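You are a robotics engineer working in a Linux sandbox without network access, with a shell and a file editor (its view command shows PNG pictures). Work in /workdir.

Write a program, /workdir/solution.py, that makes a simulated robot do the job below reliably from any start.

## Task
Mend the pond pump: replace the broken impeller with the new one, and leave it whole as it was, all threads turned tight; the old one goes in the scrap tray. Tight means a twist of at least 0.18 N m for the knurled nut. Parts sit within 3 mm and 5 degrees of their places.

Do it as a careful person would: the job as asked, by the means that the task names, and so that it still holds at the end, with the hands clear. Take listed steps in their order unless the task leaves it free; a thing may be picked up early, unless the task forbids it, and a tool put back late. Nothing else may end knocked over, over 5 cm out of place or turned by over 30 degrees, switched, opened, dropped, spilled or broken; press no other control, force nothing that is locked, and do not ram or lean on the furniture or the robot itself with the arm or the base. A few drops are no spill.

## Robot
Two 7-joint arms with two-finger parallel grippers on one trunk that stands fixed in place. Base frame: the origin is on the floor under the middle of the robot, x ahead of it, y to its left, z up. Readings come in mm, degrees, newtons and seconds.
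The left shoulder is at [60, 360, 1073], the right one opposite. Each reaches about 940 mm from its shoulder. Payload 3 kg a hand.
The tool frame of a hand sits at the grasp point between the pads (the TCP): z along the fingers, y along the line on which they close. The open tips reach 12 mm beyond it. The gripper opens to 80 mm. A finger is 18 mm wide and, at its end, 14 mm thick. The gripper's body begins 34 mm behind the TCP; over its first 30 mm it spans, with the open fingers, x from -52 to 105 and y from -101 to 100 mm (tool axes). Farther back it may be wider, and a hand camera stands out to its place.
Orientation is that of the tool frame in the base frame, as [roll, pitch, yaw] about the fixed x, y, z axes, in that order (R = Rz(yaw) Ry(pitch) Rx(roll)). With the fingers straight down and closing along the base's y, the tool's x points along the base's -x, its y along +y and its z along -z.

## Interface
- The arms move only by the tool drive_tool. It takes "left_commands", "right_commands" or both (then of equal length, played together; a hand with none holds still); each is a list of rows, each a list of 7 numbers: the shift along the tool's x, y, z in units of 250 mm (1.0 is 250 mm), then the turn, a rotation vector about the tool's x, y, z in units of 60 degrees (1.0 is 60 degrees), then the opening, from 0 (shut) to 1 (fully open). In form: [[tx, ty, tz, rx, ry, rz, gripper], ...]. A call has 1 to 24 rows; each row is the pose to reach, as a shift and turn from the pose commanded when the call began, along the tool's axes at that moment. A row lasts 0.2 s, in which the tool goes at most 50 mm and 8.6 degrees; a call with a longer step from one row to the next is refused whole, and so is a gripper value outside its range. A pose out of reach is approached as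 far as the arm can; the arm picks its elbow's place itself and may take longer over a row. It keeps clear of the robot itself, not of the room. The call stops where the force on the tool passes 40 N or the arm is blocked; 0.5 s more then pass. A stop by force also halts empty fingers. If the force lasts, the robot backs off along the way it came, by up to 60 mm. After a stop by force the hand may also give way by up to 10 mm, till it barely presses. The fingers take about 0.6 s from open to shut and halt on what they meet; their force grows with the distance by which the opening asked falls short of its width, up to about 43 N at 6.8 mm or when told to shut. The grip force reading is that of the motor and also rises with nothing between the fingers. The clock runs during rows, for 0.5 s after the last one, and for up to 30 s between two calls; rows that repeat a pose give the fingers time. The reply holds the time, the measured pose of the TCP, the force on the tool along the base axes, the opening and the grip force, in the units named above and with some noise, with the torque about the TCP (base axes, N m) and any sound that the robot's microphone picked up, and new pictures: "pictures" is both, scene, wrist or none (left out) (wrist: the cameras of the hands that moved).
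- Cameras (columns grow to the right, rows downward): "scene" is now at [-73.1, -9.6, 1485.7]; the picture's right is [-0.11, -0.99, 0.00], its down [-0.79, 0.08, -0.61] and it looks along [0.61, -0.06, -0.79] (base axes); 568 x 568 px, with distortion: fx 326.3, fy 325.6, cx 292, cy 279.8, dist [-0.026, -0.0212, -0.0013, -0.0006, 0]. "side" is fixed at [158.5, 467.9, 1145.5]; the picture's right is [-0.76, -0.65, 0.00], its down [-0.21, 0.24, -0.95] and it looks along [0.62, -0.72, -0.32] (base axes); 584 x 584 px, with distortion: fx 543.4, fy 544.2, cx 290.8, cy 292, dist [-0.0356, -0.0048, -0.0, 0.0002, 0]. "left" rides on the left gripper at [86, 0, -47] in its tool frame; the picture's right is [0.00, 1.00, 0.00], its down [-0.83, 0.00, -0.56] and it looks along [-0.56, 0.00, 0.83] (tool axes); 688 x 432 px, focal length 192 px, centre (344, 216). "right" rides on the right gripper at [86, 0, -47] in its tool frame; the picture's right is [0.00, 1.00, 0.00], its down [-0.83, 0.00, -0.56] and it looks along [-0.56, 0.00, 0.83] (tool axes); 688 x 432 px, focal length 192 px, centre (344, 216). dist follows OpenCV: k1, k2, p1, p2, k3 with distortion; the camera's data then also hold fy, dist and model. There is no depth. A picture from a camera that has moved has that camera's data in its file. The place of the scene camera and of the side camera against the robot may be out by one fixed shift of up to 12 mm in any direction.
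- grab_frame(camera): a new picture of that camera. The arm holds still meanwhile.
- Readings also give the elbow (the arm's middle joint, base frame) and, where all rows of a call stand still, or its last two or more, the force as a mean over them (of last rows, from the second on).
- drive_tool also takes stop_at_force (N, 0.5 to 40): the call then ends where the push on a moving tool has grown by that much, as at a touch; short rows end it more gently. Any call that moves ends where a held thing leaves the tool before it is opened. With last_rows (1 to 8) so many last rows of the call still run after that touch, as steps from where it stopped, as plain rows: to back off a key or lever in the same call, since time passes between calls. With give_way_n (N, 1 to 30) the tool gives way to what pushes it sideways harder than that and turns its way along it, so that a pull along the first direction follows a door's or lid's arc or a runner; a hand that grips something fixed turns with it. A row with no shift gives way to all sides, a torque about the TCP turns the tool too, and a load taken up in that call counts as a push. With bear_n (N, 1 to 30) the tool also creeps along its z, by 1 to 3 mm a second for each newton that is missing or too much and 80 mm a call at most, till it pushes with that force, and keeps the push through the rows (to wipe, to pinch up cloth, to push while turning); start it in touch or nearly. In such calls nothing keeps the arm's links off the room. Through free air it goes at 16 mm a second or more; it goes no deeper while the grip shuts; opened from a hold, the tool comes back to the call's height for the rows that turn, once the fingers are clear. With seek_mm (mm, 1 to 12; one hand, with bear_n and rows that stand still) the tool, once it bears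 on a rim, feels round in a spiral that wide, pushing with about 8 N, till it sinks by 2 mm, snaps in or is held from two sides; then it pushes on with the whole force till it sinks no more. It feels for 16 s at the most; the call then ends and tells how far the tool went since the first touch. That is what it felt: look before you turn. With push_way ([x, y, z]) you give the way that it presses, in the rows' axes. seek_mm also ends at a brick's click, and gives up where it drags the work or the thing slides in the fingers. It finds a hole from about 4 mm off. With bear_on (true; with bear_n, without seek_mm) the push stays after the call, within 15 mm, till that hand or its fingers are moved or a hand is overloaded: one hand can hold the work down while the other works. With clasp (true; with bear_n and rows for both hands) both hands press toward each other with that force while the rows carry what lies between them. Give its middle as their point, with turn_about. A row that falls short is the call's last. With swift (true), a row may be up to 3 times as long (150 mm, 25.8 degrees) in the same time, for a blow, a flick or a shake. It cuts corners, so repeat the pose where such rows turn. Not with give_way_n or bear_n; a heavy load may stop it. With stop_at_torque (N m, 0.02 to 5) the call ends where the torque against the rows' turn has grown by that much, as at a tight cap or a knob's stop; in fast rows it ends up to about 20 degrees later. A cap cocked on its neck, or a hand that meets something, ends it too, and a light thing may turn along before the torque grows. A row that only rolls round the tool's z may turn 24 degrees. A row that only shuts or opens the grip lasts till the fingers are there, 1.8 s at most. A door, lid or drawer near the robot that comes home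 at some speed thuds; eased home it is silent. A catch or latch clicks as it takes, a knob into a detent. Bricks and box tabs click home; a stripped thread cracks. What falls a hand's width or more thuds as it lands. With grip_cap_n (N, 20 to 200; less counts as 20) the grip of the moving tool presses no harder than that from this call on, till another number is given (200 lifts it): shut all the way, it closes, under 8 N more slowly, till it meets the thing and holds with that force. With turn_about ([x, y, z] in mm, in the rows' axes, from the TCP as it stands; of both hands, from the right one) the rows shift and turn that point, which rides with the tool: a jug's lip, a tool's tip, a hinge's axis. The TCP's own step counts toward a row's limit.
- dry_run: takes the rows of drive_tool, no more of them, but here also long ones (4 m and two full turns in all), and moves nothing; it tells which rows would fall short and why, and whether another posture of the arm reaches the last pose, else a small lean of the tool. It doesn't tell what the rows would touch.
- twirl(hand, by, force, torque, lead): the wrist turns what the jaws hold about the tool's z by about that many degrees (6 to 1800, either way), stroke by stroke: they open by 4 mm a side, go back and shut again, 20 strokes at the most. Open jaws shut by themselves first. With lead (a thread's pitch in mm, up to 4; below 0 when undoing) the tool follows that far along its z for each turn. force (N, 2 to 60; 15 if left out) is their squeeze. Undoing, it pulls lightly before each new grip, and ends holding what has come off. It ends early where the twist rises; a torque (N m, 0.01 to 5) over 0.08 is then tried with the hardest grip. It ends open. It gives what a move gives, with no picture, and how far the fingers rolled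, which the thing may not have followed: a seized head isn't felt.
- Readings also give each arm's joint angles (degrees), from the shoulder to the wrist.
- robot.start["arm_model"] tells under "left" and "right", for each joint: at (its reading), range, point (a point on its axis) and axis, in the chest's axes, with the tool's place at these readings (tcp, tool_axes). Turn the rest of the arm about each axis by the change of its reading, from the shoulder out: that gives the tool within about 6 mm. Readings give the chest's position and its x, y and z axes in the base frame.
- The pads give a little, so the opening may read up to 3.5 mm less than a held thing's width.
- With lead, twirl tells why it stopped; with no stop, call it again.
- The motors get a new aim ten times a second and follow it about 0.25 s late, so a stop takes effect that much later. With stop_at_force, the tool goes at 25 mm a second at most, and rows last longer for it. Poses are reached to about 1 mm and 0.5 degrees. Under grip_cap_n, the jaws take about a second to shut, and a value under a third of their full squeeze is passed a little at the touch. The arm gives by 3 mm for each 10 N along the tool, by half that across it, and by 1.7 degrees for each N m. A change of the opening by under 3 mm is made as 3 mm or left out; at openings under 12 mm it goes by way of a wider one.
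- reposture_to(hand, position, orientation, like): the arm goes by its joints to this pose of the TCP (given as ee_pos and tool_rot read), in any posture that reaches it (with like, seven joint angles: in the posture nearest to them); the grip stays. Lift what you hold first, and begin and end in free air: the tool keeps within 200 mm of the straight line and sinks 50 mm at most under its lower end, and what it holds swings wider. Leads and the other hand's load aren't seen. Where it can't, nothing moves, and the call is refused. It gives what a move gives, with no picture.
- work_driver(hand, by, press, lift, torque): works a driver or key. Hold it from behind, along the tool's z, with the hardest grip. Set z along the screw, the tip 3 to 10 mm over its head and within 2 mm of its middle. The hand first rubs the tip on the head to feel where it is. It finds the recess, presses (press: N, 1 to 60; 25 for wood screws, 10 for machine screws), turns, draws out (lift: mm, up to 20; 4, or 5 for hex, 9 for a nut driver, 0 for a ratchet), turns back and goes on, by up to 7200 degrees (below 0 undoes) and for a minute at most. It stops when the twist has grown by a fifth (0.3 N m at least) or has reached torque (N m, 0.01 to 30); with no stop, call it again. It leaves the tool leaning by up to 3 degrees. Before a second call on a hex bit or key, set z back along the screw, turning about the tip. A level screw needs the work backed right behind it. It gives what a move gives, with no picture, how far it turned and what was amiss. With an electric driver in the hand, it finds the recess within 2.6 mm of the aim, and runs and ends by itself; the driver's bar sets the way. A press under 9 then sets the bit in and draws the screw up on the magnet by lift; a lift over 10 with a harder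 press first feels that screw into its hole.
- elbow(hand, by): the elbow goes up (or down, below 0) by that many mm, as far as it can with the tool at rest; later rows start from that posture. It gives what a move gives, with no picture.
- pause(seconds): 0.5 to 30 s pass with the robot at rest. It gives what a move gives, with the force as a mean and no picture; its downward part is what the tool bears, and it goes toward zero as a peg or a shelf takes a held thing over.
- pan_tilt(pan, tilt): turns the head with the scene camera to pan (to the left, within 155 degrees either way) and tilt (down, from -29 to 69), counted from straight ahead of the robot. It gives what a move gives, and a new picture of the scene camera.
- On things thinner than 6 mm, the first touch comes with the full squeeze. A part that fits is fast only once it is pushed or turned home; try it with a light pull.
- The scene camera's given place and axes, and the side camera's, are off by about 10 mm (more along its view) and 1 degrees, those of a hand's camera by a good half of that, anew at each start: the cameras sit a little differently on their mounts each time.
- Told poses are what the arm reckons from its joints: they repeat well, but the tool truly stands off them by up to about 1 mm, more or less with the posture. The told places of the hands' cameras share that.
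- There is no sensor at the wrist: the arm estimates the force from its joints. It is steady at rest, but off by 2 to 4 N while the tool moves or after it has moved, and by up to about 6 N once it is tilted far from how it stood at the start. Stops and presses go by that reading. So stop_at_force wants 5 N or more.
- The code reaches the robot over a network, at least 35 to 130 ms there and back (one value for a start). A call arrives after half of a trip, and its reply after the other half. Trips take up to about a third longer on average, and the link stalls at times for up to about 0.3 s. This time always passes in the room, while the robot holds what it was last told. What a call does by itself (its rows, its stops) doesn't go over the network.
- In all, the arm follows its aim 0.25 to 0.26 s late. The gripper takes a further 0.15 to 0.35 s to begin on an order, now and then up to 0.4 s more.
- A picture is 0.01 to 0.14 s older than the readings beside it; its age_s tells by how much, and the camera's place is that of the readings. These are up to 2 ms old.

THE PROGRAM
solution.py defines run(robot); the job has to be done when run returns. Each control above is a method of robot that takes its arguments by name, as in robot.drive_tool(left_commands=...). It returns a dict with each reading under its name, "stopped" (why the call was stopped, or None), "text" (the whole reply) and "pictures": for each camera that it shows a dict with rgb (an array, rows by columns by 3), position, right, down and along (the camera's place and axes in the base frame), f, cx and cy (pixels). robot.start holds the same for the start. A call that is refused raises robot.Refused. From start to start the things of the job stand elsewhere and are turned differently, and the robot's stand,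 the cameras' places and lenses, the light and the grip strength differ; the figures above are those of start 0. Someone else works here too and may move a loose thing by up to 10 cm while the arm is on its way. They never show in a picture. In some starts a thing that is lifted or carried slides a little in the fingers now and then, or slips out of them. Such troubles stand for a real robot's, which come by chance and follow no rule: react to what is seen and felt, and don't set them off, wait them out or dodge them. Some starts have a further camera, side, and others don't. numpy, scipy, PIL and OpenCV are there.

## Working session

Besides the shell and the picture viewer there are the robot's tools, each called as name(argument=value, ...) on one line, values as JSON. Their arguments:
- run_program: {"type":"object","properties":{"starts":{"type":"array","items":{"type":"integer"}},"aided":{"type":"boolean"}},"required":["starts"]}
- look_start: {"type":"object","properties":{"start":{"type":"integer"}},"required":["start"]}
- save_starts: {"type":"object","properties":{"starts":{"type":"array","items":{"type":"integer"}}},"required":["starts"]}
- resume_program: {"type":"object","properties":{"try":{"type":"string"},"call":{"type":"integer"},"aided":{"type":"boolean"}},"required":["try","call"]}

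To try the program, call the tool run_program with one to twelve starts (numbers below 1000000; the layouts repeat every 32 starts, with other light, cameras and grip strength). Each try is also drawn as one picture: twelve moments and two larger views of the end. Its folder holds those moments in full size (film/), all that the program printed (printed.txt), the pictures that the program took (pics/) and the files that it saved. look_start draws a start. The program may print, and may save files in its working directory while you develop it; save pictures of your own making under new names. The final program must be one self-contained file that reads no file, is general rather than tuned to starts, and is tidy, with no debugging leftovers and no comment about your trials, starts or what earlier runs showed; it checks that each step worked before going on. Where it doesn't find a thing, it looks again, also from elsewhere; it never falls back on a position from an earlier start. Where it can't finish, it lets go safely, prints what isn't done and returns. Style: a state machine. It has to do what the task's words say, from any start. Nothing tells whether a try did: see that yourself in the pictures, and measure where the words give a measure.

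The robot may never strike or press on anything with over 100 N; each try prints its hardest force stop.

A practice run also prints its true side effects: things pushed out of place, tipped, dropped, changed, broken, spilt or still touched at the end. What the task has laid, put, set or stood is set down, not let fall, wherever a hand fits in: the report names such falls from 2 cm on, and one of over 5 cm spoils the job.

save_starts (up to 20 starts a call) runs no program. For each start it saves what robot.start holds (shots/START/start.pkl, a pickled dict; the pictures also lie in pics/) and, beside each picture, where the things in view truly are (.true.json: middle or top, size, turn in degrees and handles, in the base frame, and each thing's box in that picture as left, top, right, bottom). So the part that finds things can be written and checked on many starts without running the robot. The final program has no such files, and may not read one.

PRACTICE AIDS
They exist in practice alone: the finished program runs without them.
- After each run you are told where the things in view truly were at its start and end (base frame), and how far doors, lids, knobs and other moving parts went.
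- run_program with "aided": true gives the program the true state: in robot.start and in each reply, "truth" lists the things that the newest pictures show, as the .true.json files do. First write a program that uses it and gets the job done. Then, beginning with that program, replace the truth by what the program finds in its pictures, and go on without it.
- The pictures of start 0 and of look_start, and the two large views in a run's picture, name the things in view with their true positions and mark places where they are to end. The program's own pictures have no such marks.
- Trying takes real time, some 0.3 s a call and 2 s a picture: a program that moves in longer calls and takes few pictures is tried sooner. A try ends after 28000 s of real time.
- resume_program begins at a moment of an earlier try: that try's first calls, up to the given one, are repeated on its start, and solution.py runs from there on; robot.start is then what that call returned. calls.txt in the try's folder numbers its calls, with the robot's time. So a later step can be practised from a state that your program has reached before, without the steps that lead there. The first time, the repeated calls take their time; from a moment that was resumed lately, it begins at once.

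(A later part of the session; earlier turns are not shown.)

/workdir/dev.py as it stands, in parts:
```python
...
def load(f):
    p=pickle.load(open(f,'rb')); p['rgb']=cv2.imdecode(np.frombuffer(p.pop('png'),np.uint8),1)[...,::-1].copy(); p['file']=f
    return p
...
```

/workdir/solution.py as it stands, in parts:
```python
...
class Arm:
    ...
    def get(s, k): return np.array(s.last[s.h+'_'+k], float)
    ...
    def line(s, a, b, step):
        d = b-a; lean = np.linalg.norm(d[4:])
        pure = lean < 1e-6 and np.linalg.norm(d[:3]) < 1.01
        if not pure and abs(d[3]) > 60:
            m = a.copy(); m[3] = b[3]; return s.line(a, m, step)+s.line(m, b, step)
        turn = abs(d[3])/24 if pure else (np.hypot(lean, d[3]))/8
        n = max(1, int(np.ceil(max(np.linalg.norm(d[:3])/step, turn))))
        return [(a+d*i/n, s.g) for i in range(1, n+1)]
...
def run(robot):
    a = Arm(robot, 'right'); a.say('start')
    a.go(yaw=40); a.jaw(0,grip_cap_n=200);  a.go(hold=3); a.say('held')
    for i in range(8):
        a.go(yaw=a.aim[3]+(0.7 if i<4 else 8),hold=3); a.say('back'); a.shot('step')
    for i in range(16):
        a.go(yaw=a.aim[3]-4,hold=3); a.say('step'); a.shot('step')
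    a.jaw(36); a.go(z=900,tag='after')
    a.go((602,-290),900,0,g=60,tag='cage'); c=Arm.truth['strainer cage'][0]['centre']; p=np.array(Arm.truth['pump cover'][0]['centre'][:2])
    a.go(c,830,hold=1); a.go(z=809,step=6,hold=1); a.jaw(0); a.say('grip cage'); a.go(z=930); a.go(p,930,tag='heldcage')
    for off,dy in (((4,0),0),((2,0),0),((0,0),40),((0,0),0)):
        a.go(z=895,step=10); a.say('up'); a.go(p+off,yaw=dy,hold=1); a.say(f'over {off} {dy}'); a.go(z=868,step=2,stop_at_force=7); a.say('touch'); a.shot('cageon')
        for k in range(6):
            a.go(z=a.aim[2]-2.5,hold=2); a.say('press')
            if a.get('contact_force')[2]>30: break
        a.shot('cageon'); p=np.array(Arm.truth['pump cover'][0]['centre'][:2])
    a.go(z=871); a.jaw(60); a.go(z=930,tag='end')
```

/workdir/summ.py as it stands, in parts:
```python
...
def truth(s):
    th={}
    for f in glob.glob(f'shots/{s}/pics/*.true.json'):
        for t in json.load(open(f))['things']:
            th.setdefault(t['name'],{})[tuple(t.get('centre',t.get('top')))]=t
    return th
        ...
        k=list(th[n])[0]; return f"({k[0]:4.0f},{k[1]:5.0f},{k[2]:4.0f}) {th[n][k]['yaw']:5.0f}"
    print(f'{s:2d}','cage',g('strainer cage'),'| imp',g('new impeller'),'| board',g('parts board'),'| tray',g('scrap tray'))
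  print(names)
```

```bash
cd /workdir && cat summ.py | head -8; python3 - <<'E'
import json,glob,pickle,numpy as np
np.set_printoptions(precision=0,suppress=True)
for s in range(32):
    T=[t for f in glob.glob(f'shots/{s}/pics/*.true.json') for t in json.load(open(f))['things']]
    g=lambda n:[t for t in T if t['name']==n]
    st=pickle.load(open(f'shots/{s}/start.pkl','rb'))
    print(s,np.array(st['left_ee_pos']),np.array(st['left_tool_rot']),np.array(st['right_ee_pos']),np.array(st['right_tool_rot']),st['head pan, tilt'],[t['centre'] for t in g('leaflet')])
E
```

```text
import json,glob,pickle
import numpy as np
def truth(s):
    th={}
    for f in glob.glob(f'shots/{s}/pics/*.true.json'):
        for t in json.load(open(f))['things']:
            th.setdefault(t['name'],{})[tuple(t.get('centre',t.get('top')))]=t
    return th
0 [ 579.  132. 1018.] [-180.    0. -180.] [ 423. -333. 1064.] [ 180.    0. -180.] [-6.0, 52.3] []
1 [ 585.  323. 1068.] [ 180.    0. -180.] [ 600. -138. 1011.] [180.  -0. 180.] [12.2, 38.8] []
2 [ 503.  252. 1049.] [-180.   -0.  180.] [ 656. -126. 1084.] [180.   0. 180.] [-1.2, 44.2] []
3 [ 537.  133. 1107.] [-180.    0.  180.] [ 475. -312. 1017.] [-180.    0. -180.] [-8.0, 42.9] []
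4 [ 464.  351. 1037.] [180.   0. 180.] [ 409.  -38. 1068.] [ 180.    0. -180.] [8.2, 37.2] []
5 [ 423.  465. 1084.] [180.   0. 180.] [ 485.   -3. 1091.] [-180.    0. -180.] [23.6, 34.0] []
6 [ 543.  185. 1060.] [180.   0. 180.] [ 508. -294. 1102.] [-180.    0.  180.] [-7.1, 32.3] []
7 [ 571.  159. 1087.] [-180.    0.  180.] [ 527. -292. 1010.] [-180.    0.  180.] [5.0, 41.9] []
8 [ 639.  235. 1076.] [-180.    0. -180.] [ 537. -346. 1060.] [-180.   -0. -180.] [4.0, 44.6] []
9 [ 468.  214. 1114.] [ 180.    0. -180.] [ 610. -232. 1112.] [-180.   -0.  180.] [1.5, 37.4] []
10 [ 639.  241. 1080.] [180.   0. 180.] [ 600. -304. 1095.] [-180.   -0.  180.] [1.3, 43.0] []
11 [ 445.  297. 1020.] [-180.    0.  180.] [ 480.  -65. 1014.] [-180.    0. -180.] [4.9, 29.1] []
12 [ 504.  147. 1100.] [-180.    0.  180.] [ 492. -350. 1113.] [-180.    0. -180.] [-18.2, 46.4] []
13 [ 605.  308. 1054.] [180.   0. 180.] [ 613. -221. 1032.] [-180.    0.  180.] [12.7, 31.2] []
14 [ 587.  318. 1092.] [-180.    0. -180.] [ 562. -136. 1008.] [180.   0. 180.] [4.4, 31.5] []
15 [ 557.  389. 1032.] [-180.    0. -180.] [ 596. -182. 1112.] [-180.    0.  180.] [3.4, 39.7] []
16 [ 614.  183. 1112.] [180.   0. 180.] [ 595. -365. 1093.] [180.   0. 180.] [-4.8, 43.0] []
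17 [ 596.  319. 1090.] [-180.   -0. -180.] [ 495. -146. 1071.] [ 180.    0. -180.] [3.6, 50.1] []
18 [ 493.  265. 1006.] [180.  -0. 180.] [ 577. -277. 1046.] [-180.    0.  180.] [0.3, 44.0] []
19 [ 593.  286. 1056.] [ 180.    0. -180.] [ 638. -230. 1082.] [ 180.    0. -180.] [-1.1, 42.1] []
20 [ 639.  236. 1032.] [-180.    0.  180.] [ 489. -196. 1036.] [-180.    0.  180.] [4.9, 27.5] []
21 [ 560.  359. 1062.] [180.   0. 180.] [ 688.  -50. 1054.] [-180.    0.  180.] [19.5, 42.5] []
22 [ 540.  214. 1051.] [180.   0. 180.] [ 595. -302. 1046.] [-180.    0.  180.] [-12.2, 39.5] []
23 [ 524.  426. 1094.] [ 180.    0. -180.] [ 580. -127. 1092.] [-180.    0.  180.] [13.4, 37.6] []
24 [ 529.   92. 1087.] [180.   0. 180.] [ 455. -244. 1108.] [180.   0. 180.] [-5.6, 52.1] []
25 [ 407.  363. 1074.] [ 180.   -0. -180.] [ 482.  -54. 1027.] [180.   0. 180.] [18.8, 40.7] []
26 [ 545.  346. 1053.] [-180.    0. -180.] [ 408.  -36. 1046.] [-180.   -0. -180.] [4.7, 31.8] []
27 [ 654.  153. 1091.] [180.   0. 180.] [ 520. -224. 1111.] [-180.    0. -180.] [-13.9, 31.1] []
28 [ 578.  379. 1069.] [-180.    0. -180.] [ 651. -175. 1044.] [-180.    0. -180.] [10.0, 28.8] []
29 [ 551.  231. 1013.] [-180.    0. -180.] [ 453. -272. 1013.] [-180.   -0.  180.] [4.8, 41.8] []
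30 [ 391.  402. 1076.] [-180.   -0. -180.] [ 580.   -9. 1089.] [ 180.    0. -180.] [9.1, 52.9] []
31 [ 549.  140. 1080.] [180.   0. 180.] [ 557. -398. 1071.] [-180.    0.  180.] [-4.4, 45.9] []
```

```bash
mkdir -p /workdir/src && cd /workdir/src && cat > a_motion.py <<'E'
"""Mend the pond pump: open it, swap the impeller, and close it tight again.

Lengths are in mm, angles in degrees, forces in N, all in the robot's base frame.
"""
from dataclasses import dataclass
from enum import Enum

import cv2
import numpy as np
from scipy import ndimage
from scipy.optimize import least_squares
from scipy.spatial.transform import Rotation

TABLE = 740.0            # height of the table top
DECK = TABLE + 70.0      # top face of the pump housing
STUD_CIRCLE = 51.0
STUD_TOP = TABLE + 87.0
FULL_REACH = 698.0       # shoulder to wrist, nearly stretched
EASY_REACH = 678.0       # shoulder to wrist, for fine work
UP = np.array([0.0, 0.0, 1.0])


class Setback(Exception):
    """A step did not work; it is worth another try."""


@dataclass(frozen=True)
class Shape:
    """Measures of a round part; heights count from its underside."""
    radius: float
    height: float
    grip: float      # height of the TCP in a grip from above
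    width: float     # finger gap in that grip
    opening: float   # finger gap for coming and going
    seat: float      # where its underside lies in the whole pump
    lead_in: float   # how far over its seat it first can touch


CAGE = Shape(70, 75, 69, 31, 60, TABLE + 62, 16)
COVER = Shape(64, 32, 24, 29, 44, DECK, 20)
NUT = Shape(13, 17, 18, 25, 33, DECK + 6, 11)
IMPELLER = Shape(23, 68, 64, 13, 34, TABLE + 22, 48)


@dataclass(eq=False)
class Part:
    """What is known of one part."""
    name: str
    shape: Shape
    where: str = 'pump'      # pump, table, hand or tray
    xy: np.ndarray = None
    foot: float = TABLE      # height of its underside
    turn: float = 0.0        # bearing of one of the cover's holes


def norm(v):
    return np.linalg.norm(v, axis=-1)


def heading(angle):
    a = np.radians(angle)
    return np.stack([np.cos(a), np.sin(a)], -1)


def bearing(v):
    return np.degrees(np.arctan2(v[..., 1], v[..., 0]))


def wrap(angle, period=360.0):
    return (angle + period / 2) % period - period / 2


def at_height(xy, z):
    xy = np.asarray(xy, float)
    return np.concatenate([xy, np.broadcast_to(z, xy.shape[:-1])[..., None]], -1)


def tool_axes(pose):
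    """A pose is x, y, z, yaw, pitch, roll.

    With all angles zero the fingers point down and the hand camera is on the
    robot's side. A positive pitch swings the finger tips away from the camera.
    """
    yaw, pitch, roll = pose[3:]
    return Rotation.from_euler('ZYX', [yaw, 180 - pitch, roll], degrees=True)


# ---------------------------------------------------------------- moving

class Arm:
    """Drives one arm by poses in the base frame."""

    def __init__(self, robot, side):
        self.robot, self.side, self.reply = robot, side, robot.start
        self.sign = 1 if side == 'left' else -1
        self.shoulder = np.array([60.0, 360.0 * self.sign, 1073.0])
        self.opening = 80.0
        self.mount = None        # the hand camera's offset from its told place
        self.aim = np.zeros(6)   # the pose last commanded
        self.aim = self.pose

    def reading(self, name):
        return np.array(self.reply[f'{self.side}_{name}'], float)

    @property
    def pose(self):
        turn = Rotation.from_euler('xyz', self.reading('tool_rot'), degrees=True)
        level = turn * Rotation.from_euler('y', 180, degrees=True)
        yaw, pitch, roll = level.as_euler('ZYX', degrees=True)
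        yaw = self.aim[3] + wrap(yaw - self.aim[3])
        return np.r_[self.reading('ee_pos'), yaw, -pitch, -roll]

    @property
    def gap(self):
        return float(self.reading('finger_gap'))

    @property
    def push(self):
        return self.reading('contact_force')[2]

    def heard(self, sound):
        lines = self.reply['text'].splitlines()
        return any(line.startswith('heard') and sound in line for line in lines)

    def outward(self, xy):
        return bearing(np.asarray(xy) - self.shoulder[:2])

    def yaw_range(self, xy):
        middle = self.outward(xy) - 45 * self.sign
        return middle - 144, middle + 144

    def reach(self, z, lean=0.0, length=FULL_REACH):
        """Level distance from the shoulder that the TCP gets to at height z."""
        cos, sin = heading(lean)
        wrist_rise = z + 207 * cos - 88 * sin - self.shoulder[2]
        return np.sqrt(length ** 2 - wrist_rise ** 2) + 207 * sin + 88 * cos

    def slack(self, xy, z, lean=0.0, length=FULL_REACH):
        return self.reach(z, lean, length) - norm(xy - self.shoulder[:2])

    def lean_for(self, xy, z):
        """The least outward lean of the fingers that reaches a point."""
        leans = (lean for lean in range(0, 50, 3) if self.slack(xy, z, lean) >= 0)
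        return next(leans, np.inf)

    def within_reach(self, xy, z, lean=0.0):
        return xy + min(self.slack(xy, z, lean), 0) * heading(self.outward(xy))

    def call(self, control, **arguments):
        self.reply = getattr(self.robot, control)(**arguments)
        return self.reply['stopped']

    def play(self, path, picture=False, **options):
        """Go through poses, one a row. Returns why the arm stopped early, if it did."""
        while path:
            back = tool_axes(self.aim).inv()
            rows = []
            for pose in path[:24]:
                spin = self.aim[3] - pose[3]
                if np.allclose(pose[4:], self.aim[4:]) and norm(pose[4:]) < 1e-6:
                    turn = spin * UP
                elif abs(spin) < 150:
                    turn = (back * tool_axes(pose)).as_rotvec(degrees=True)
                else:
                    break
                shift = back.apply(pose[:3] - self.aim[:3])
                rows.append(np.r_[shift / 250, turn / 60, self.opening / 80].tolist())
            before, self.aim, path = self.aim, path[len(rows) - 1].copy(), path[len(rows):]
            if picture and not path:
                options['pictures'] = 'wrist'
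            stopped = self.call('drive_tool', **{f'{self.side}_commands': rows}, **options)
            if stopped:
                plumb = np.allclose(np.delete(before - self.aim, 2), 0)
                if plumb and "row's line" in self.reply['text']:
                    self.aim[2] = self.pose[2]
                else:
                    self.aim[3] = (before[3] + self.aim[3]) / 2
                    self.aim = self.pose
                return stopped
        return None

    def go(self, xy=None, z=None, yaw=None, pitch=None, step=40.0, wait=0, **options):
        """Go straight to a pose, at most `step` a row; what is not given stays."""
        goal = self.aim.copy()
        if xy is not None:
            goal[:2] = xy
        if z is not None:
            goal[2] = z
        if yaw is not None:
            goal[3] = yaw
        if pitch is not None:
            goal[4:] = pitch, 0.0
        way = goal - self.aim
        only_spins = norm(np.r_[way[:2], goal[4:], way[4:]]) < 1e-6 and abs(way[2]) < 1
        rows = max(norm(way[:3]) / step, norm(way[3:]) / (24 if only_spins else 8), 1)
        rows = int(np.ceil(rows - 1e-6))
        path = [self.aim + way * k / rows for k in range(1, rows + 1)]
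        return self.play(path + [goal] * wait, **options)

    def jaws(self, opening):
        self.opening = opening
        self.go()

    def feel_down(self, z, slack):
        """Sink gently to a touch, expected within `slack` of z. Returns the TCP's height."""
        for _ in range(3):
            before = self.pose[2]
            stopped = self.go(z=z - slack - 3, step=3, stop_at_force=7)
            if not stopped or self.pose[2] < z + slack or self.pose[2] > before - 0.7:
                break
        return self.pose[2]

    def look(self, **goal):
        """Go to a pose in free air, come to rest and take a picture."""
        if self.go(**goal, wait=2, picture=True):
            raise Setback(f'the {self.side} hand met something')
        view = View(self.reply['pictures'][self.side], self.mount)
        error = (self.pose - self.aim)[:3]
        self.aim[:3] += error * (1.0 if norm(error) > 2.5 else 0.3)
        return view
E
cat > b_vision.py <<'E'


# ---------------------------------------------------------------- seeing

class View:
    """A hand camera's picture, with the camera's place."""

    def __init__(self, picture, mount=None):
        self.rgb = np.asarray(picture['rgb'], np.float32)
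        self.focal = picture['f']
        self.centre = np.array([picture['cx'], picture['cy']]) - 0.5
        self.told_place = np.array(picture['position'], float)
        axes = np.stack([picture['right'], picture['down'], picture['along']], 1)
        self.told_axes = Rotation.from_matrix(axes)
        self.remount(np.zeros(6) if mount is None else mount)

    def remount(self, mount):
        self.place = self.told_place + self.told_axes.apply(mount[:3])
        self.axes = (self.told_axes * Rotation.from_rotvec(mount[3:], degrees=True)).as_matrix()

    def pixel(self, points):
        local = (points - self.place) @ self.axes
        return local[..., :2] / np.maximum(local[..., 2:], 1e-3) * self.focal + self.centre

    def ray(self, pixels):
        return at_height((pixels - self.centre) / self.focal, 1.0) @ self.axes.T

    def ground(self, pixels, z):
        """Where the rays through pixels meet the level z."""
        ray = self.ray(pixels)
        return self.place[:2] + ray[..., :2] * (z - self.place[2]) / np.minimum(ray[..., 2:], -1e-3)
E
cat > c_job.py <<'E'


# ---------------------------------------------------------------- the job

class State(Enum):
    SURVEY = 'find the pump, the new impeller and the tray'
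    CAGE_OFF = 'take the cage off'
    PUMP_NEAR = 'draw the pump within reach'
    NUTS_OFF = 'undo the nuts'
    COVER_OFF = 'take the cover off'
    OLD_OUT = 'put the broken impeller in the tray'
    NEW_IN = 'seat the new impeller'
    COVER_ON = 'seat the cover'
    NUTS_ON = 'turn the nuts tight'
    PUMP_BACK = 'slide the pump back to its place'
    CAGE_ON = 'press the cage on'
    DONE = 'nothing'


def hand_outline(opening):
    """Points round the underside of the gripper's body and its finger tips (tool axes)."""
    body = [(x, y, -34) for x in (-52, 35) for y in np.linspace(-101, 101, 7)]
    camera = [(x, y, -34) for x in (70, 110) for y in (-30, 30)]
    tips = [(x, y * (opening / 2 + 17), 12) for x in (-9, 9) for y in (-1, 1)]
    return np.array(body + camera + tips, float)


def clearance(points, things):
    """Least distance of points (last but one axis) from upright cylinders x, y, radius, top."""
    beside = norm(points[..., None, :2] - things[:, :2]) - things[:, 2]
    above = 2 * (points[..., None, 2] - things[:, 3])
    return np.maximum(beside, above).min((-1, -2))


class Job:
    """The state machine. Each state has the method of its name, which returns the next state."""

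    TRIES = 6

    def __init__(self, robot):
        self.robot = robot
        self.arms = [Arm(robot, 'left'), Arm(robot, 'right')]
        self.arm = None      # the arm now at work
        self.fitter = None   # the arm that works on the pump
        self.cage = Part('strainer cage', CAGE, foot=CAGE.seat)
        self.cover = Part('pump cover', COVER, foot=COVER.seat)
        self.nuts = [Part('knurled nut', NUT, foot=NUT.seat) for _ in range(3)]
        self.old = Part('broken impeller', IMPELLER, foot=IMPELLER.seat)
        self.new = Part('new impeller', IMPELLER, 'table')
        self.parts = [self.cage, self.cover, *self.nuts, self.old, self.new]
        self.held = None
        self.offset = np.zeros(2)   # of the held part from the TCP, at yaw zero
        self.pump = self.pump_home = self.tray = self.table = None
        self.stud_turn = 0.0
        self.tight = []

    def run(self):
        state, setbacks = State.SURVEY, 0
        while state is not State.DONE:
            try:
                state, setbacks = getattr(self, state.name.lower())(), 0
            except (Setback, self.robot.Refused) as setback:
                setbacks += 1
                print(f'Trying to {state.value}: {setback}.')
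                self.free_hand()
                if setbacks == self.TRIES:
                    break
        self.withdraw()
        undone = list(State)[list(State).index(state):-1]
        print('Not done: ' + '; '.join(s.value for s in undone) if undone else 'The pump is mended.')

    # ---- room to move

    def stud(self, nut):
        return self.pump + STUD_CIRCLE * heading(self.stud_turn + 120 * self.nuts.index(nut))

    def things(self, but=None):
        """What stands on the table, as upright cylinders x, y, radius, top."""
        fitted = [p.foot + p.shape.height for p in self.parts if p.where == 'pump']
        things = [(*self.tray, 80, TABLE + 30)]
        if but != 'pump':
            things += [(*self.pump, 72, max(fitted + [STUD_TOP])), (*self.pump, 100, DECK - 15)]
        for part in self.parts:
            if part is not but and part.where in ('table', 'tray'):
                things.append((*part.xy, part.shape.radius, part.foot + part.shape.height))
        return np.array(things)

    def use(self, arm):
        if self.arm not in (None, arm):
            self.rest(self.arm)
        self.arm = arm

    def rest(self, arm):
        self.arm = arm
        self.travel(np.array([380.0, 400.0 * arm.sign]), TABLE + 310, 0.0, level=TABLE + 220)

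    def safe_level(self, start, goal):
        """Height at which the hand and its load pass over everything on a way."""
        hang, radius = (self.held.shape.grip, self.held.shape.radius) if self.held else (12, 0)
        things = self.things()
        distance = norm(np.linspace(start, goal, 30)[:, None] - things[:, :2]).min(0) - things[:, 2]
        under_load = things[distance < max(radius, 50) + 10, 3] + hang + 10
        under_body = things[distance < 135, 3] - 20 + 1.5 * abs(self.arm.aim[4])
        return max([TABLE + 38 + hang, *under_load, *under_body])

    def travel(self, xy, z, yaw, pitch=0.0, look=False, level=None):
        """Rise, turn, cross over and sink to a pose in free air."""
        arm = self.arm
        start = arm.aim[:2].copy()
        legs = []
        if norm(xy - start) > 12 or abs(yaw - arm.aim[3]) > 8:
            level = level or self.safe_level(start, xy)
            if arm.aim[2] < level - 1:
                legs.append(dict(z=level))
            lows, highs = zip(arm.yaw_range(start), arm.yaw_range(xy))
            midway = np.clip(yaw, max(lows) - 8, min(highs) + 8)
            if abs(midway - arm.aim[3]) > 50 and not (self.held and pitch):
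                if norm(arm.aim[4:]) > 0:
                    legs.append(dict(xy=arm.within_reach(start, level), pitch=0.0))
                legs.append(dict(yaw=midway))
            if z < level - 1:
                legs.append(dict(xy=xy, z=level, yaw=yaw, pitch=pitch))
        goal = dict(xy=xy, z=z, yaw=yaw, pitch=pitch)
        for leg in legs if look else legs + [goal]:
            stopped = arm.go(**leg)
            self.check_hold()
            if stopped:
                raise Setback(f'the {arm.side} hand met something')
        view = arm.look(**goal) if look else None
        if norm(arm.pose[:2] - xy) > 8:
            arm.aim = arm.pose
            raise Setback(f'the {arm.side} hand fell short')
        return view

    def grip_yaws(self, arm, part, xy):
        """Yaws that a part at xy can be gripped with, the handiest first."""
        low, high = arm.yaw_range(xy)
        if part is self.cover:
            yaws = part.turn + 120 * np.arange(-5, 6)
        else:
            yaws = arm.outward(xy) + 30 * np.arange(-7, 8)
        return sorted(yaws[(yaws > low) & (yaws < high)], key=lambda y: abs(y - arm.outward(xy)))

    def roomiest_yaw(self, arm, part, xy):
        """The yaw that leaves the hand most room round a part on the table, and that room."""
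        outline, things = hand_outline(part.shape.opening + 10), self.things(but=part)
        tcp = at_height(xy, TABLE + part.shape.grip)
        options = [(yaw, min(clearance(tcp + tool_axes([0, 0, 0, yaw, 0, 0]).apply(outline), things), 20))
                   for yaw in self.grip_yaws(arm, part, xy)]
        return max(options, key=lambda option: option[1])

    def attitude(self, part, xy, lean):
        """Yaw and pitch of the hand for taking or leaving a part at xy."""
        arm = self.arm
        if lean:
            return arm.outward(xy) - 180 * arm.sign, -lean
        if norm(xy - self.pump) < 70:
            return self.grip_yaws(arm, part, xy)[0], 0.0
        return self.roomiest_yaw(arm, part, xy)[0], 0.0

    def free_spot(self, part, also=None):
        """A clear place on the table for a part, in easy reach of the fitter (and another arm)."""
        spots = self.table.clear_spots(part.shape.radius + (15 if part.shape.radius > 40 else 32))
        things = self.things(but=part)
        room = (norm(spots[:, None] - things[:, :2]) - things[:, 2]).min(1) - part.shape.radius
        z = TABLE + part.shape.grip
        helper = self.arms[self.fitter is self.arms[0]]
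        cost = norm(spots - self.pump) + 3 * np.maximum(45 - room, 0)
        if also:
            cost += 4 * np.maximum(20 - also.slack(spots, z), 0) + 0.3 * norm(spots - part.xy)
        else:
            cost += 0.5 * np.clip(helper.slack(spots, z) + 100, 0, 150)
        usable = (room > 12) & (self.fitter.slack(spots, z, length=EASY_REACH) > 0)
        for spot in spots[usable][np.argsort(cost[usable])]:
            if self.roomiest_yaw(self.fitter, part, spot)[1] > 12:
                return spot
        raise Setback(f'no free place for the {part.name}')

    # ---- looking

    def look_over(self, xy, z, yaw=None):
        arm = self.arm
        xy = arm.within_reach(xy, z)
        return self.travel(xy, z, arm.outward(xy) if yaw is None else yaw, look=True)

    def look_at_pump(self):
        """Measure the pump's middle and the bearing of its studs afresh."""
        self.use(self.fitter)
        self.arm.opening = 80.0
        for height in (75, 75, 160, 75, 260, 75, 75):
            seen = self.sight_pump(self.look_over(self.pump, DECK + height))
            if seen:
                shift = norm(seen[0] - self.pump)
                self.pump = seen[0]
                self.stud_turn += wrap(seen[1] - self.stud_turn, 120)
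                for part in self.parts:
                    if part.where == 'pump':
                        part.xy = self.stud(part) if part.shape is NUT else self.pump
                        part.turn = self.stud_turn
                if height < 100 and shift < 15:
                    return
        raise Setback('the pump is not to be seen')

    def search(self, part):
        """Look for a part from higher up, and from round about its last place."""
        self.arm.opening = 80.0
        around = [(part.xy, 180), (part.xy, 280)]
        around += [(part.xy + 170 * heading(a), 260) for a in (180, 90, 270)]
        for xy, height in around:
            if self.sight(part, self.look_over(xy, TABLE + height), 300):
                return
        raise Setback(f'the {part.name} is not to be seen')

    # ---- handling

    def check_hold(self):
        part, arm = self.held, self.arm
        if part and (arm.gap < part.shape.width - 5 or 'left the' in (arm.reply['stopped'] or '')):
            self.held = None
            part.where, part.xy, part.foot = 'table', arm.pose[:2], TABLE
            raise Setback(f'the {part.name} slipped out of the fingers')

    def hover(self, part, lean=0.0, yaw=None):
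        """Bring the open hand right over a part, by sight."""
        arm = self.arm
        for _ in range(5):
            z = part.foot + part.shape.grip
            need = max(lean, arm.lean_for(part.xy, z))
            if need == np.inf:
                raise Setback(f'the {part.name} is out of reach')
            attitude = self.attitude(part, part.xy, need) if yaw is None else (yaw, 0.0)
            before, arm.opening = part.xy, max(part.shape.opening, 60.0)
            if not self.sight(part, self.travel(part.xy, z + 45, *attitude, look=True), 25):
                self.search(part)
            elif norm(part.xy - before) < 8:
                return
        raise Setback(f'the {part.name} does not keep still')

    def close_on(self, part):
        """Sink round the part under the hand and shut the fingers on it."""
        arm, shape = self.arm, part.shape
        z = part.foot + shape.grip
        arm.opening = shape.opening + (10 if part.where == 'table' else 0)
        arm.go(part.xy, part.foot + shape.height + 18, step=10, wait=2)
        if arm.go(z=z, step=5, stop_at_force=10) and arm.go(z=z, step=5, stop_at_force=10):
            raise Setback(f'the fingers landed on something beside the {part.name}')
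        arm.jaws(0.0)
        if abs(arm.gap - shape.width) > 3:
            raise Setback(f'the fingers missed the {part.name}')

    def note_grip(self, part):
        pose = self.arm.pose
        self.offset = np.array([(part.xy - pose[:2]) @ heading(pose[3]), 0.0])
        self.held, part.where = part, 'hand'

    def pick(self, part, lean=0.0):
        self.hover(part, lean)
        self.close_on(part)
        rise = part.shape.lead_in + 6 if part.where == 'pump' else 15
        self.note_grip(part)
        self.arm.go(z=self.arm.aim[2] + rise, step=8)
        self.check_hold()

    def tcp_for(self, xy, yaw):
        """Where the TCP has to be for the held part to be at xy."""
        return xy - self.offset[0] * heading(yaw) - self.offset[1] * heading(yaw + 90)

    def let_go(self, where, foot):
        arm, part = self.arm, self.held
        pose = arm.pose
        part.where, part.foot = where, foot
        part.xy = 2 * pose[:2] - self.tcp_for(pose[:2], pose[3])
        self.held = None
        arm.jaws(part.shape.opening)
        arm.go(z=pose[2] + part.shape.height - part.shape.grip + 25, step=12)

    def put(self, xy, where='table'):
        """Set the held part down on the table or in the tray."""
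        arm, part = self.arm, self.held
        foot = TABLE + (4 if where == 'tray' else 0)
        lean = -arm.aim[4] if arm.aim[4] < -2 else 0.0
        yaw, pitch = self.attitude(part, xy, lean)
        z = foot + part.shape.grip
        self.travel(self.tcp_for(xy, yaw), z + 16, yaw, pitch)
        arm.feel_down(z, 3)
        self.check_hold()
        self.let_go(where, foot)

    def fit(self, xy, yaw, seated_over=1.5):
        """Lower the held part into its seat at xy, feeling for it if it catches."""
        arm, part = self.arm, self.held
        z = part.shape.seat + part.shape.grip
        tcp = self.tcp_for(xy, yaw)
        arm.go(tcp, z + part.shape.lead_in + 4, yaw, 0.0, step=6, wait=1)
        self.check_hold()
        reached = arm.feel_down(z, seated_over)
        self.check_hold()
        if reached > z + seated_over:
            arm.play([arm.aim] * 3, bear_n=6, seek_mm=4)
            arm.aim = arm.pose
            reached = arm.feel_down(z, seated_over)
            self.check_hold()
        if reached > z + seated_over:
            raise Setback(f'the {part.name} does not go into its seat')

    def show_to_pump(self, xy, yaw):
        """Carry the held part over its seat and look how it lies in the fingers."""
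        shape = self.held.shape
        z = max(shape.seat + shape.grip + shape.lead_in + 20, self.safe_level(xy, xy))
        view = self.travel(self.tcp_for(xy, yaw), z, yaw, look=True)
        self.check_hold()
        return self.sight_held(view)

    def top_of(self, part):
        """Feel with shut fingers how far a fitted part stands proud of its seat."""
        arm = self.arm
        z = part.shape.seat + part.shape.height + 12
        arm.jaws(0.0)
        proud = arm.feel_down(z, 1.5) - z
        arm.go(z=z + proud + 15)
        return proud

    def drag_pump(self, goal):
        """Slide the closed pump by the cover's tube, taking part of its weight."""
        arm, z = self.arm, COVER.seat + COVER.grip
        self.hover(self.cover, arm.lean_for(goal, z))
        self.close_on(self.cover)
        shift = goal - self.cover.xy
        arm.go(z=z + 7, step=4)
        arm.go(arm.aim[:2] + shift, step=6, wait=2)
        arm.go(z=z, step=3, wait=1)
        arm.jaws(COVER.opening)
        arm.go(z=z + 40, step=12)
        self.pump = goal
        self.look_at_pump()
        if norm(self.pump - goal) > 12:
            raise Setback('the pump did not follow the hand')

    def stroke(self, start, end, **options):
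        """Take a new grip on a nut at one yaw, and turn it to another along its thread."""
        arm = self.arm
        if abs(arm.aim[3] - start) > 1:
            arm.jaws(NUT.opening)
            if norm(arm.aim[4:]) > 0:
                arm.go(pitch=0.0)
            arm.go(yaw=start)
            arm.jaws(0.0)
        if abs(arm.gap - NUT.width) > 3:
            raise Setback('the nut is not between the fingers')
        return arm.go(z=arm.aim[2] + (end - start) / 360, yaw=end, **options)

    def unscrew(self, nut):
        arm = self.arm
        low, high = arm.yaw_range(nut.xy)
        self.hover(nut, yaw=low)
        self.close_on(nut)
        for _ in range(14):
            self.stroke(low, high)
            nut.foot = arm.aim[2] - NUT.grip
            if nut.foot > NUT.seat + 6:
                z = arm.pose[2]
                arm.go(z=arm.aim[2] + 3.5, wait=2)
                if arm.pose[2] > z + 2:
                    self.note_grip(nut)
                    arm.go(z=z + 14, step=5)
                    return
                arm.go(z=NUT.seat + NUT.grip + 5.5)
        raise Setback('a nut does not come off')

    def screw_down(self, nut):
        arm = self.arm
        low, high = arm.yaw_range(nut.xy)
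        self.hover(nut, yaw=high)
        self.close_on(nut)
        for _ in range(10):
            left = 360 * (nut.foot - NUT.seat) - 100
            if left < 30:
                break
            self.stroke(high, max(low, high - left), stop_at_torque=0.4)
            nut.foot -= (high - arm.aim[3]) / 360
        arm.call('twirl', hand=arm.side, by=720, force=25, torque=0.3, lead=1.0)
        tight = 'twist' in arm.reply['text']
        arm.aim[3] = (low + high) / 2
        arm.aim, arm.opening = arm.pose, max(arm.gap, NUT.opening)
        arm.go(z=NUT.seat + NUT.height + 25, step=12)
        proud = self.top_of(nut)
        nut.foot = NUT.seat + max(proud, 0)
        if not tight or abs(proud) > 1.5:
            raise Setback('a nut is not tight yet')

    def free_hand(self):
        """After a setback: set down what is held, open the fingers and rise."""
        arm = self.arm
        try:
            if self.held:
                arm.go(z=arm.aim[2] + self.held.shape.lead_in, step=8)
                self.put(self.free_spot(self.held, arm))
        except (Setback, self.robot.Refused) as setback:
            print(f'Setting a part down: {setback}.')
        if self.held:
            foot = arm.feel_down(TABLE + self.held.shape.grip, 3) - self.held.shape.grip
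            self.let_go('table', foot)
        else:
            arm.jaws(max(arm.opening, min(arm.gap + 8, 80.0)))
            arm.go(z=max(arm.aim[2], TABLE + 160), step=15)

    def withdraw(self):
        try:
            self.rest(self.arm)
        except (Setback, self.robot.Refused) as setback:
            print(f'Withdrawing: {setback}.')

    def best_arm(self, *places):
        """Take up work with the arm that reaches an impeller at all places with the least lean."""
        z = TABLE + IMPELLER.grip
        leans = [max(arm.lean_for(xy, z) for xy in places) for arm in self.arms]
        lean, _, arm = min(zip(leans, (arm is not self.fitter for arm in self.arms), self.arms))
        return arm, lean

    # ---- states

    def survey(self):
        views = []
        for arm in sorted(self.arms, key=lambda arm: -arm.sign * arm.aim[1]):
            self.rest(arm)
            views.append(arm.look(pitch=16.0))
        self.sight_table(views)
        self.pump = self.pump_home = self.cage.xy
        self.fitter = max(self.arms, key=lambda arm: arm.slack(self.pump, DECK))
        self.arm = self.fitter
        self.calibrate()
        return State.CAGE_OFF

    def cage_off(self):
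        arm, cage = self.arm, self.cage
        if cage.where == 'pump':
            self.hover(cage)
            self.pump = self.pump_home = cage.xy
            self.close_on(cage)
            z = arm.aim[2]
            arm.go(z=z + 20, step=10, wait=2)
            if arm.push < -12:
                arm.go(z=z, step=4)
                raise Setback('the cage sticks')
            self.note_grip(cage)
            self.check_hold()
        else:
            self.pick(cage)
        self.put(self.free_spot(cage))
        return State.PUMP_NEAR

    def pump_near(self):
        self.look_at_pump()
        arm, z = self.arm, NUT.seat + NUT.grip
        if min(arm.slack(nut.xy, z, length=EASY_REACH + 8) for nut in self.nuts) < 0:
            short = min(arm.slack(nut.xy, z, length=EASY_REACH) for nut in self.nuts)
            self.drag_pump(self.pump + (short - 5) * heading(arm.outward(self.pump)))
        return State.NUTS_OFF

    def nuts_off(self):
        for nut in self.nuts:
            if nut.where == 'pump':
                self.look_at_pump()
                self.unscrew(nut)
                self.put(self.free_spot(nut))
                return State.NUTS_OFF
        return State.COVER_OFF

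    def cover_off(self):
        if self.cover.where == 'pump':
            self.look_at_pump()
        self.pick(self.cover)
        self.put(self.free_spot(self.cover))
        return State.OLD_OUT

    def old_out(self):
        old = self.old
        if old.where == 'pump':
            self.look_at_pump()
            self.pick(old)
            carrier, _ = self.best_arm(self.tray)
            if self.arm.lean_for(self.tray, TABLE + IMPELLER.grip):
                old.xy = self.tray
                self.put(self.free_spot(old, carrier))
                return State.OLD_OUT
        else:
            carrier, lean = self.best_arm(old.xy, self.tray)
            self.use(carrier)
            self.calibrate()
            self.pick(old, lean)
        self.put(self.tray, 'tray')
        self.look_over(self.tray, TABLE + 160)
        return State.NEW_IN

    def new_in(self):
        new = self.new
        carrier, lean = self.best_arm(new.xy)
        if carrier is not self.fitter or lean:
            self.use(carrier)
            self.calibrate()
            self.pick(new)
            self.put(self.free_spot(new, carrier))
            return State.NEW_IN
        self.look_at_pump()
        self.pick(new)
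        if self.arm.aim[4] < -2:
            raise Setback('the new impeller has to be taken anew')
        yaw = self.arm.outward(self.pump)
        self.show_to_pump(self.pump, yaw)
        self.fit(self.pump, yaw, 8)
        self.let_go('pump', IMPELLER.seat)
        self.top_of(new)
        return State.COVER_ON

    def cover_on(self):
        cover = self.cover
        self.look_at_pump()
        self.pick(cover)
        cover.turn = self.stud_turn
        yaw = self.grip_yaws(self.arm, cover, self.pump)[0]
        self.show_to_pump(self.pump, yaw)
        self.fit(self.pump, yaw + wrap(self.stud_turn - cover.turn, 120), 8)
        self.let_go('pump', COVER.seat)
        self.top_of(cover)
        return State.NUTS_ON

    def nuts_on(self):
        for nut in self.nuts:
            if nut not in self.tight:
                if nut.where != 'pump':
                    self.look_at_pump()
                    self.pick(nut)
                    yaw = self.arm.outward(self.pump)
                    self.show_to_pump(self.stud(nut), yaw)
                    self.fit(self.stud(nut), yaw, 8)
                    self.let_go('pump', NUT.seat + 6)
                self.screw_down(nut)
                self.tight.append(nut)
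                return State.NUTS_ON
        return State.PUMP_BACK

    def pump_back(self):
        self.look_at_pump()
        if norm(self.pump - self.pump_home) > 12:
            self.drag_pump(self.pump_home)
        return State.CAGE_ON

    def cage_on(self):
        arm, cage = self.arm, self.cage
        z = CAGE.seat + CAGE.grip
        self.pick(cage, arm.lean_for(self.pump, z))
        yaw, pitch = self.attitude(cage, self.pump, -arm.aim[4] if arm.aim[4] < -2 else 0.0)
        self.travel(self.tcp_for(self.pump, yaw), z + 52, yaw, pitch, look=True)
        arm.go(z=z + 35, step=10)
        if arm.feel_down(z, 5) > z + 5:
            raise Setback('the cage does not go over the housing')
        for depth in (8, 3, 3, 3, 3):
            arm.go(z=arm.aim[2] - depth, step=2, wait=2)
            if arm.heard('snap') or arm.push > 31:
                break
        snapped = arm.heard('snap')
        arm.go(z=arm.pose[2], step=5)
        self.let_go('pump', CAGE.seat)
        self.top_of(cage)
        if not snapped:
            raise Setback('the cage did not snap on')
        return State.DONE


def run(robot):
    Job(robot).run()
E
cat > d_dev.py <<'E'


# ================= development harness
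import pickle, sys, traceback, time
np.set_printoptions(precision=1, suppress=True, linewidth=220)
LOG = open('log.txt', 'w')
def log(*a): print(*a, file=LOG, flush=True)
_print = print
def print(*a, **k):
    _print(*a, **k)
    if 'file' not in k: _print('!!', *a, file=LOG, flush=True)
class D: n = 0; seen = {}; truth = []; known = {}; calls = 0; job = None
def _stack():
    names = []; f = sys._getframe(2)
    while f and f.f_code.co_name != 'run':
        if f.f_code.co_name not in ('play', 'go', 'call', '_call', 'wrapper'): names.append(f.f_code.co_name)
        f = f.f_back
    return names[::-1]
_call0 = Arm.call
def _call(s, control, **k):
    D.calls += 1
    out = _call0(s, control, **k); r = s.reply; st = _stack()
    ex = [x[:130] for x in r['text'].split('\n') if not x.startswith(('left_', 'right_', 'time_s', 'chest', 'head pan', 'pictures')) and 'joints allow' not in x]
    log(D.calls, f"{r['time_s']:.0f}s", s.side[0], '.'.join(st), s.aim[:5], 'e', s.pose - s.aim, 'F', s.reading('contact_force'), 'T', s.reading('wrist_torque')[2], 'g', s.gap, *ex)
    if s.side in (r.get('pictures') or {}):
        p = dict(r['pictures'][s.side]); p['png'] = cv2.imencode('.png', np.asarray(p.pop('rgb'))[..., ::-1])[1].tobytes()
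        j = D.job
        p.update(cam=s.side, tag='.'.join(st), truth=r.get('truth'), mount=s.mount, call=D.calls, read={k: v for k, v in r.items() if k not in ('pictures', 'truth', 'arm_model')},
                 held=j.held.name if j.held else None, parts=[{k: v for k, v in vars(q).items() if k != 'shape'} for q in j.parts], pump=j.pump, stud_turn=j.stud_turn, target=getattr(D, 'target', None))
        D.n += 1; pickle.dump(p, open(f'v{D.n:03d}_{st[0]}.pkl', 'wb'))
        D.truth = t = r.get('truth') or []
        new = [f"{x['name']} {[int(v) for v in x['centre']]} y{x['yaw']:.0f} t{x.get('tilt')}" for x in t if 'centre' in x and D.seen.get(str(x['centre']) + x['name']) != (x['yaw'], x.get('tilt'))]
        log('     pic', D.n, '; '.join(new))
        for x in t:
            if 'centre' in x: D.seen[str(x['centre']) + x['name']] = (x['yaw'], x.get('tilt'))
            D.known[x['name']] = x
    return out
Arm.call = _call
def _trace(cls, name):
    f = getattr(cls, name)
    def wrapper(s, *a, **k):
        if a and isinstance(a[0], Part): D.target = s.parts.index(a[0])
        out = f(s, *a, **k); log('     =', name, getattr(a[0], 'name', '') if a else '', out if not isinstance(out, float) else round(out, 2)); return out
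    setattr(cls, name, wrapper)
for _n in ('top_of', 'free_spot', 'hover'): _trace(Job, _n)
def run(robot):
    D.job = Job(robot)
    try: D.job.run()
    except Exception: print(traceback.format_exc())
E
cat > e_truth.py <<'E'


# ================= truth in place of sight
def _xy(t): return np.array(t.get('centre', t.get('top'))[:2], float)
class TrueTable:
    def clear_spots(s, r):
        g = np.stack(np.meshgrid(np.arange(400, 900, 8.), np.arange(-700, 800, 8.)), -1).reshape(-1, 2)
        t = D.known['scrap tray']; depth = 255 - (g - _xy(t)) @ heading(t['yaw']); side = (g - _xy(t)) @ heading(t['yaw'] + 90)
        ok = (depth > r) & (depth < 260) & (side > -150 + r) & (side < 750 - r)
        if 'parts board' in D.known: ok &= norm(g - _xy(D.known['parts board'])) > 57 + r
        return g[ok]
def sight_table(s, views):
    s.table = TrueTable(); s.tray = _xy(D.known['scrap tray']); s.cage.xy = _xy(D.known['strainer cage']); s.new.xy = _xy(D.known['new impeller'])
class Abort(Exception): pass
def sight(s, part, view, within):
    c = [t for t in D.truth if t['name'] == part.name and norm(_xy(t) - part.xy) < within
         and not any(q is not part and q.name == part.name and norm(q.xy - _xy(t)) < 6 for q in s.parts)]
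    if not c: return False
    t = min(c, key=lambda t: norm(_xy(t) - part.xy))
    if t['tilt'] > 12:
        xy = _xy(t); lo, hi = s.arm.yaw_range(xy); s.arm.opening = 80.
        for z in (t['foot_top_z'][1] + 130, max(t['foot_top_z'][1] + 60, 880)):
            for y in (lo + 24, lo + 144, hi - 24): s.look_over(xy, z, y)
        raise Abort(str(t))
    part.xy, part.turn = _xy(t), t['yaw']
    if part.where != 'pump': part.foot = t['foot_top_z'][0]
    return True
def sight_pump(s, view):
    c = [t for t in D.truth if t['name'] == 'pump housing']
    if not c: return None
    t = c[0]; E = [_xy(t) + 6.9 * heading(t['yaw'] + 180) + 14.8 * heading(t['yaw'] - 90)]
    E += 2 * [_xy(u) for u in D.truth if u['name'] in ('pump cover', 'new impeller', 'broken impeller') and norm(_xy(u) - E[0]) < 4]
    log('     pump', np.array(E).ravel())
    return np.mean(E, 0), t['yaw']
def sight_held(s, view):
    pose = s.arm.pose
    c = [t for t in D.truth if t['name'] == s.held.name and norm(_xy(t) - pose[:2]) < 15]
    if c:
        log('     held', s.offset, (_xy(c[0]) - pose[:2]) @ heading(pose[3]), pose[2] - c[0]['foot_top_z'][0] - s.held.shape.grip, c[0]['tilt']); s.held.turn = c[0]['yaw']
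        s.offset[0] = (_xy(c[0]) - pose[:2]) @ heading(pose[3])
def calibrate(s):
    arm = s.arm
    if arm.mount is not None: return
    arm.opening = 80.; c = s.cage.xy; z = s.cage.foot + 120; lo, hi = arm.yaw_range(c)
    s.look_over(c, z + 80)
    for y in (lo + 24, lo + 144, hi - 24)[::arm.sign]: s.look_over(c, z, y)
    s.look_over(c, z); arm.look(xy=arm.aim[:2] + 20 * heading(arm.aim[3]), z=z + 25, pitch=24)
    arm.mount = np.zeros(6)
Job.sight_table, Job.sight, Job.sight_pump, Job.sight_held, Job.calibrate = sight_table, sight, sight_pump, sight_held, calibrate
E
cd /workdir && cat src/[a-e]_*.py > solution.py && python3 -c "
import ast;ast.parse(open('solution.py').read())
import scipy;print(scipy.__version__)
from summ import truth" | head -1; python3 - <<'E' | tail -12
import sys; sys.path.insert(0,'/workdir')
from summ import truth
import numpy as np
R=[]
for s in range(32):
    t=truth(s); h=list(t['pump housing'].values())[0]; c=list(t['strainer cage'].values())[0]
    d=np.array(c['centre'][:2])-h['centre'][:2]; a=np.radians(h['yaw']); R.append([d@[np.cos(a),np.sin(a)],d@[-np.sin(a),np.cos(a)]])
print(np.mean(R,0),np.std(R,0))
exec(open('/workdir/src/a_motion.py').read())
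q=np.array([0,0,0,30,20,5.]); 
class Rb: start={'left_tool_rot':tool_axes(q).as_euler('xyz',degrees=True),'left_ee_pos':[0,0,0]}
print(Arm(Rb,'left').pose, tool_axes(q).apply([0,0,1]), tool_axes(0*q).as_matrix().round())
E
```

```text
1.16.1
[ -7.00372662 -14.63327199] [0.46288273 0.36352989]
[ 0.  0.  0. 30. 20.  5.] [ 0.33864888  0.09488024 -0.93611681] [[-1.  0.  0.]
 [ 0.  1.  0.]
 [-0.  0. -1.]]
```

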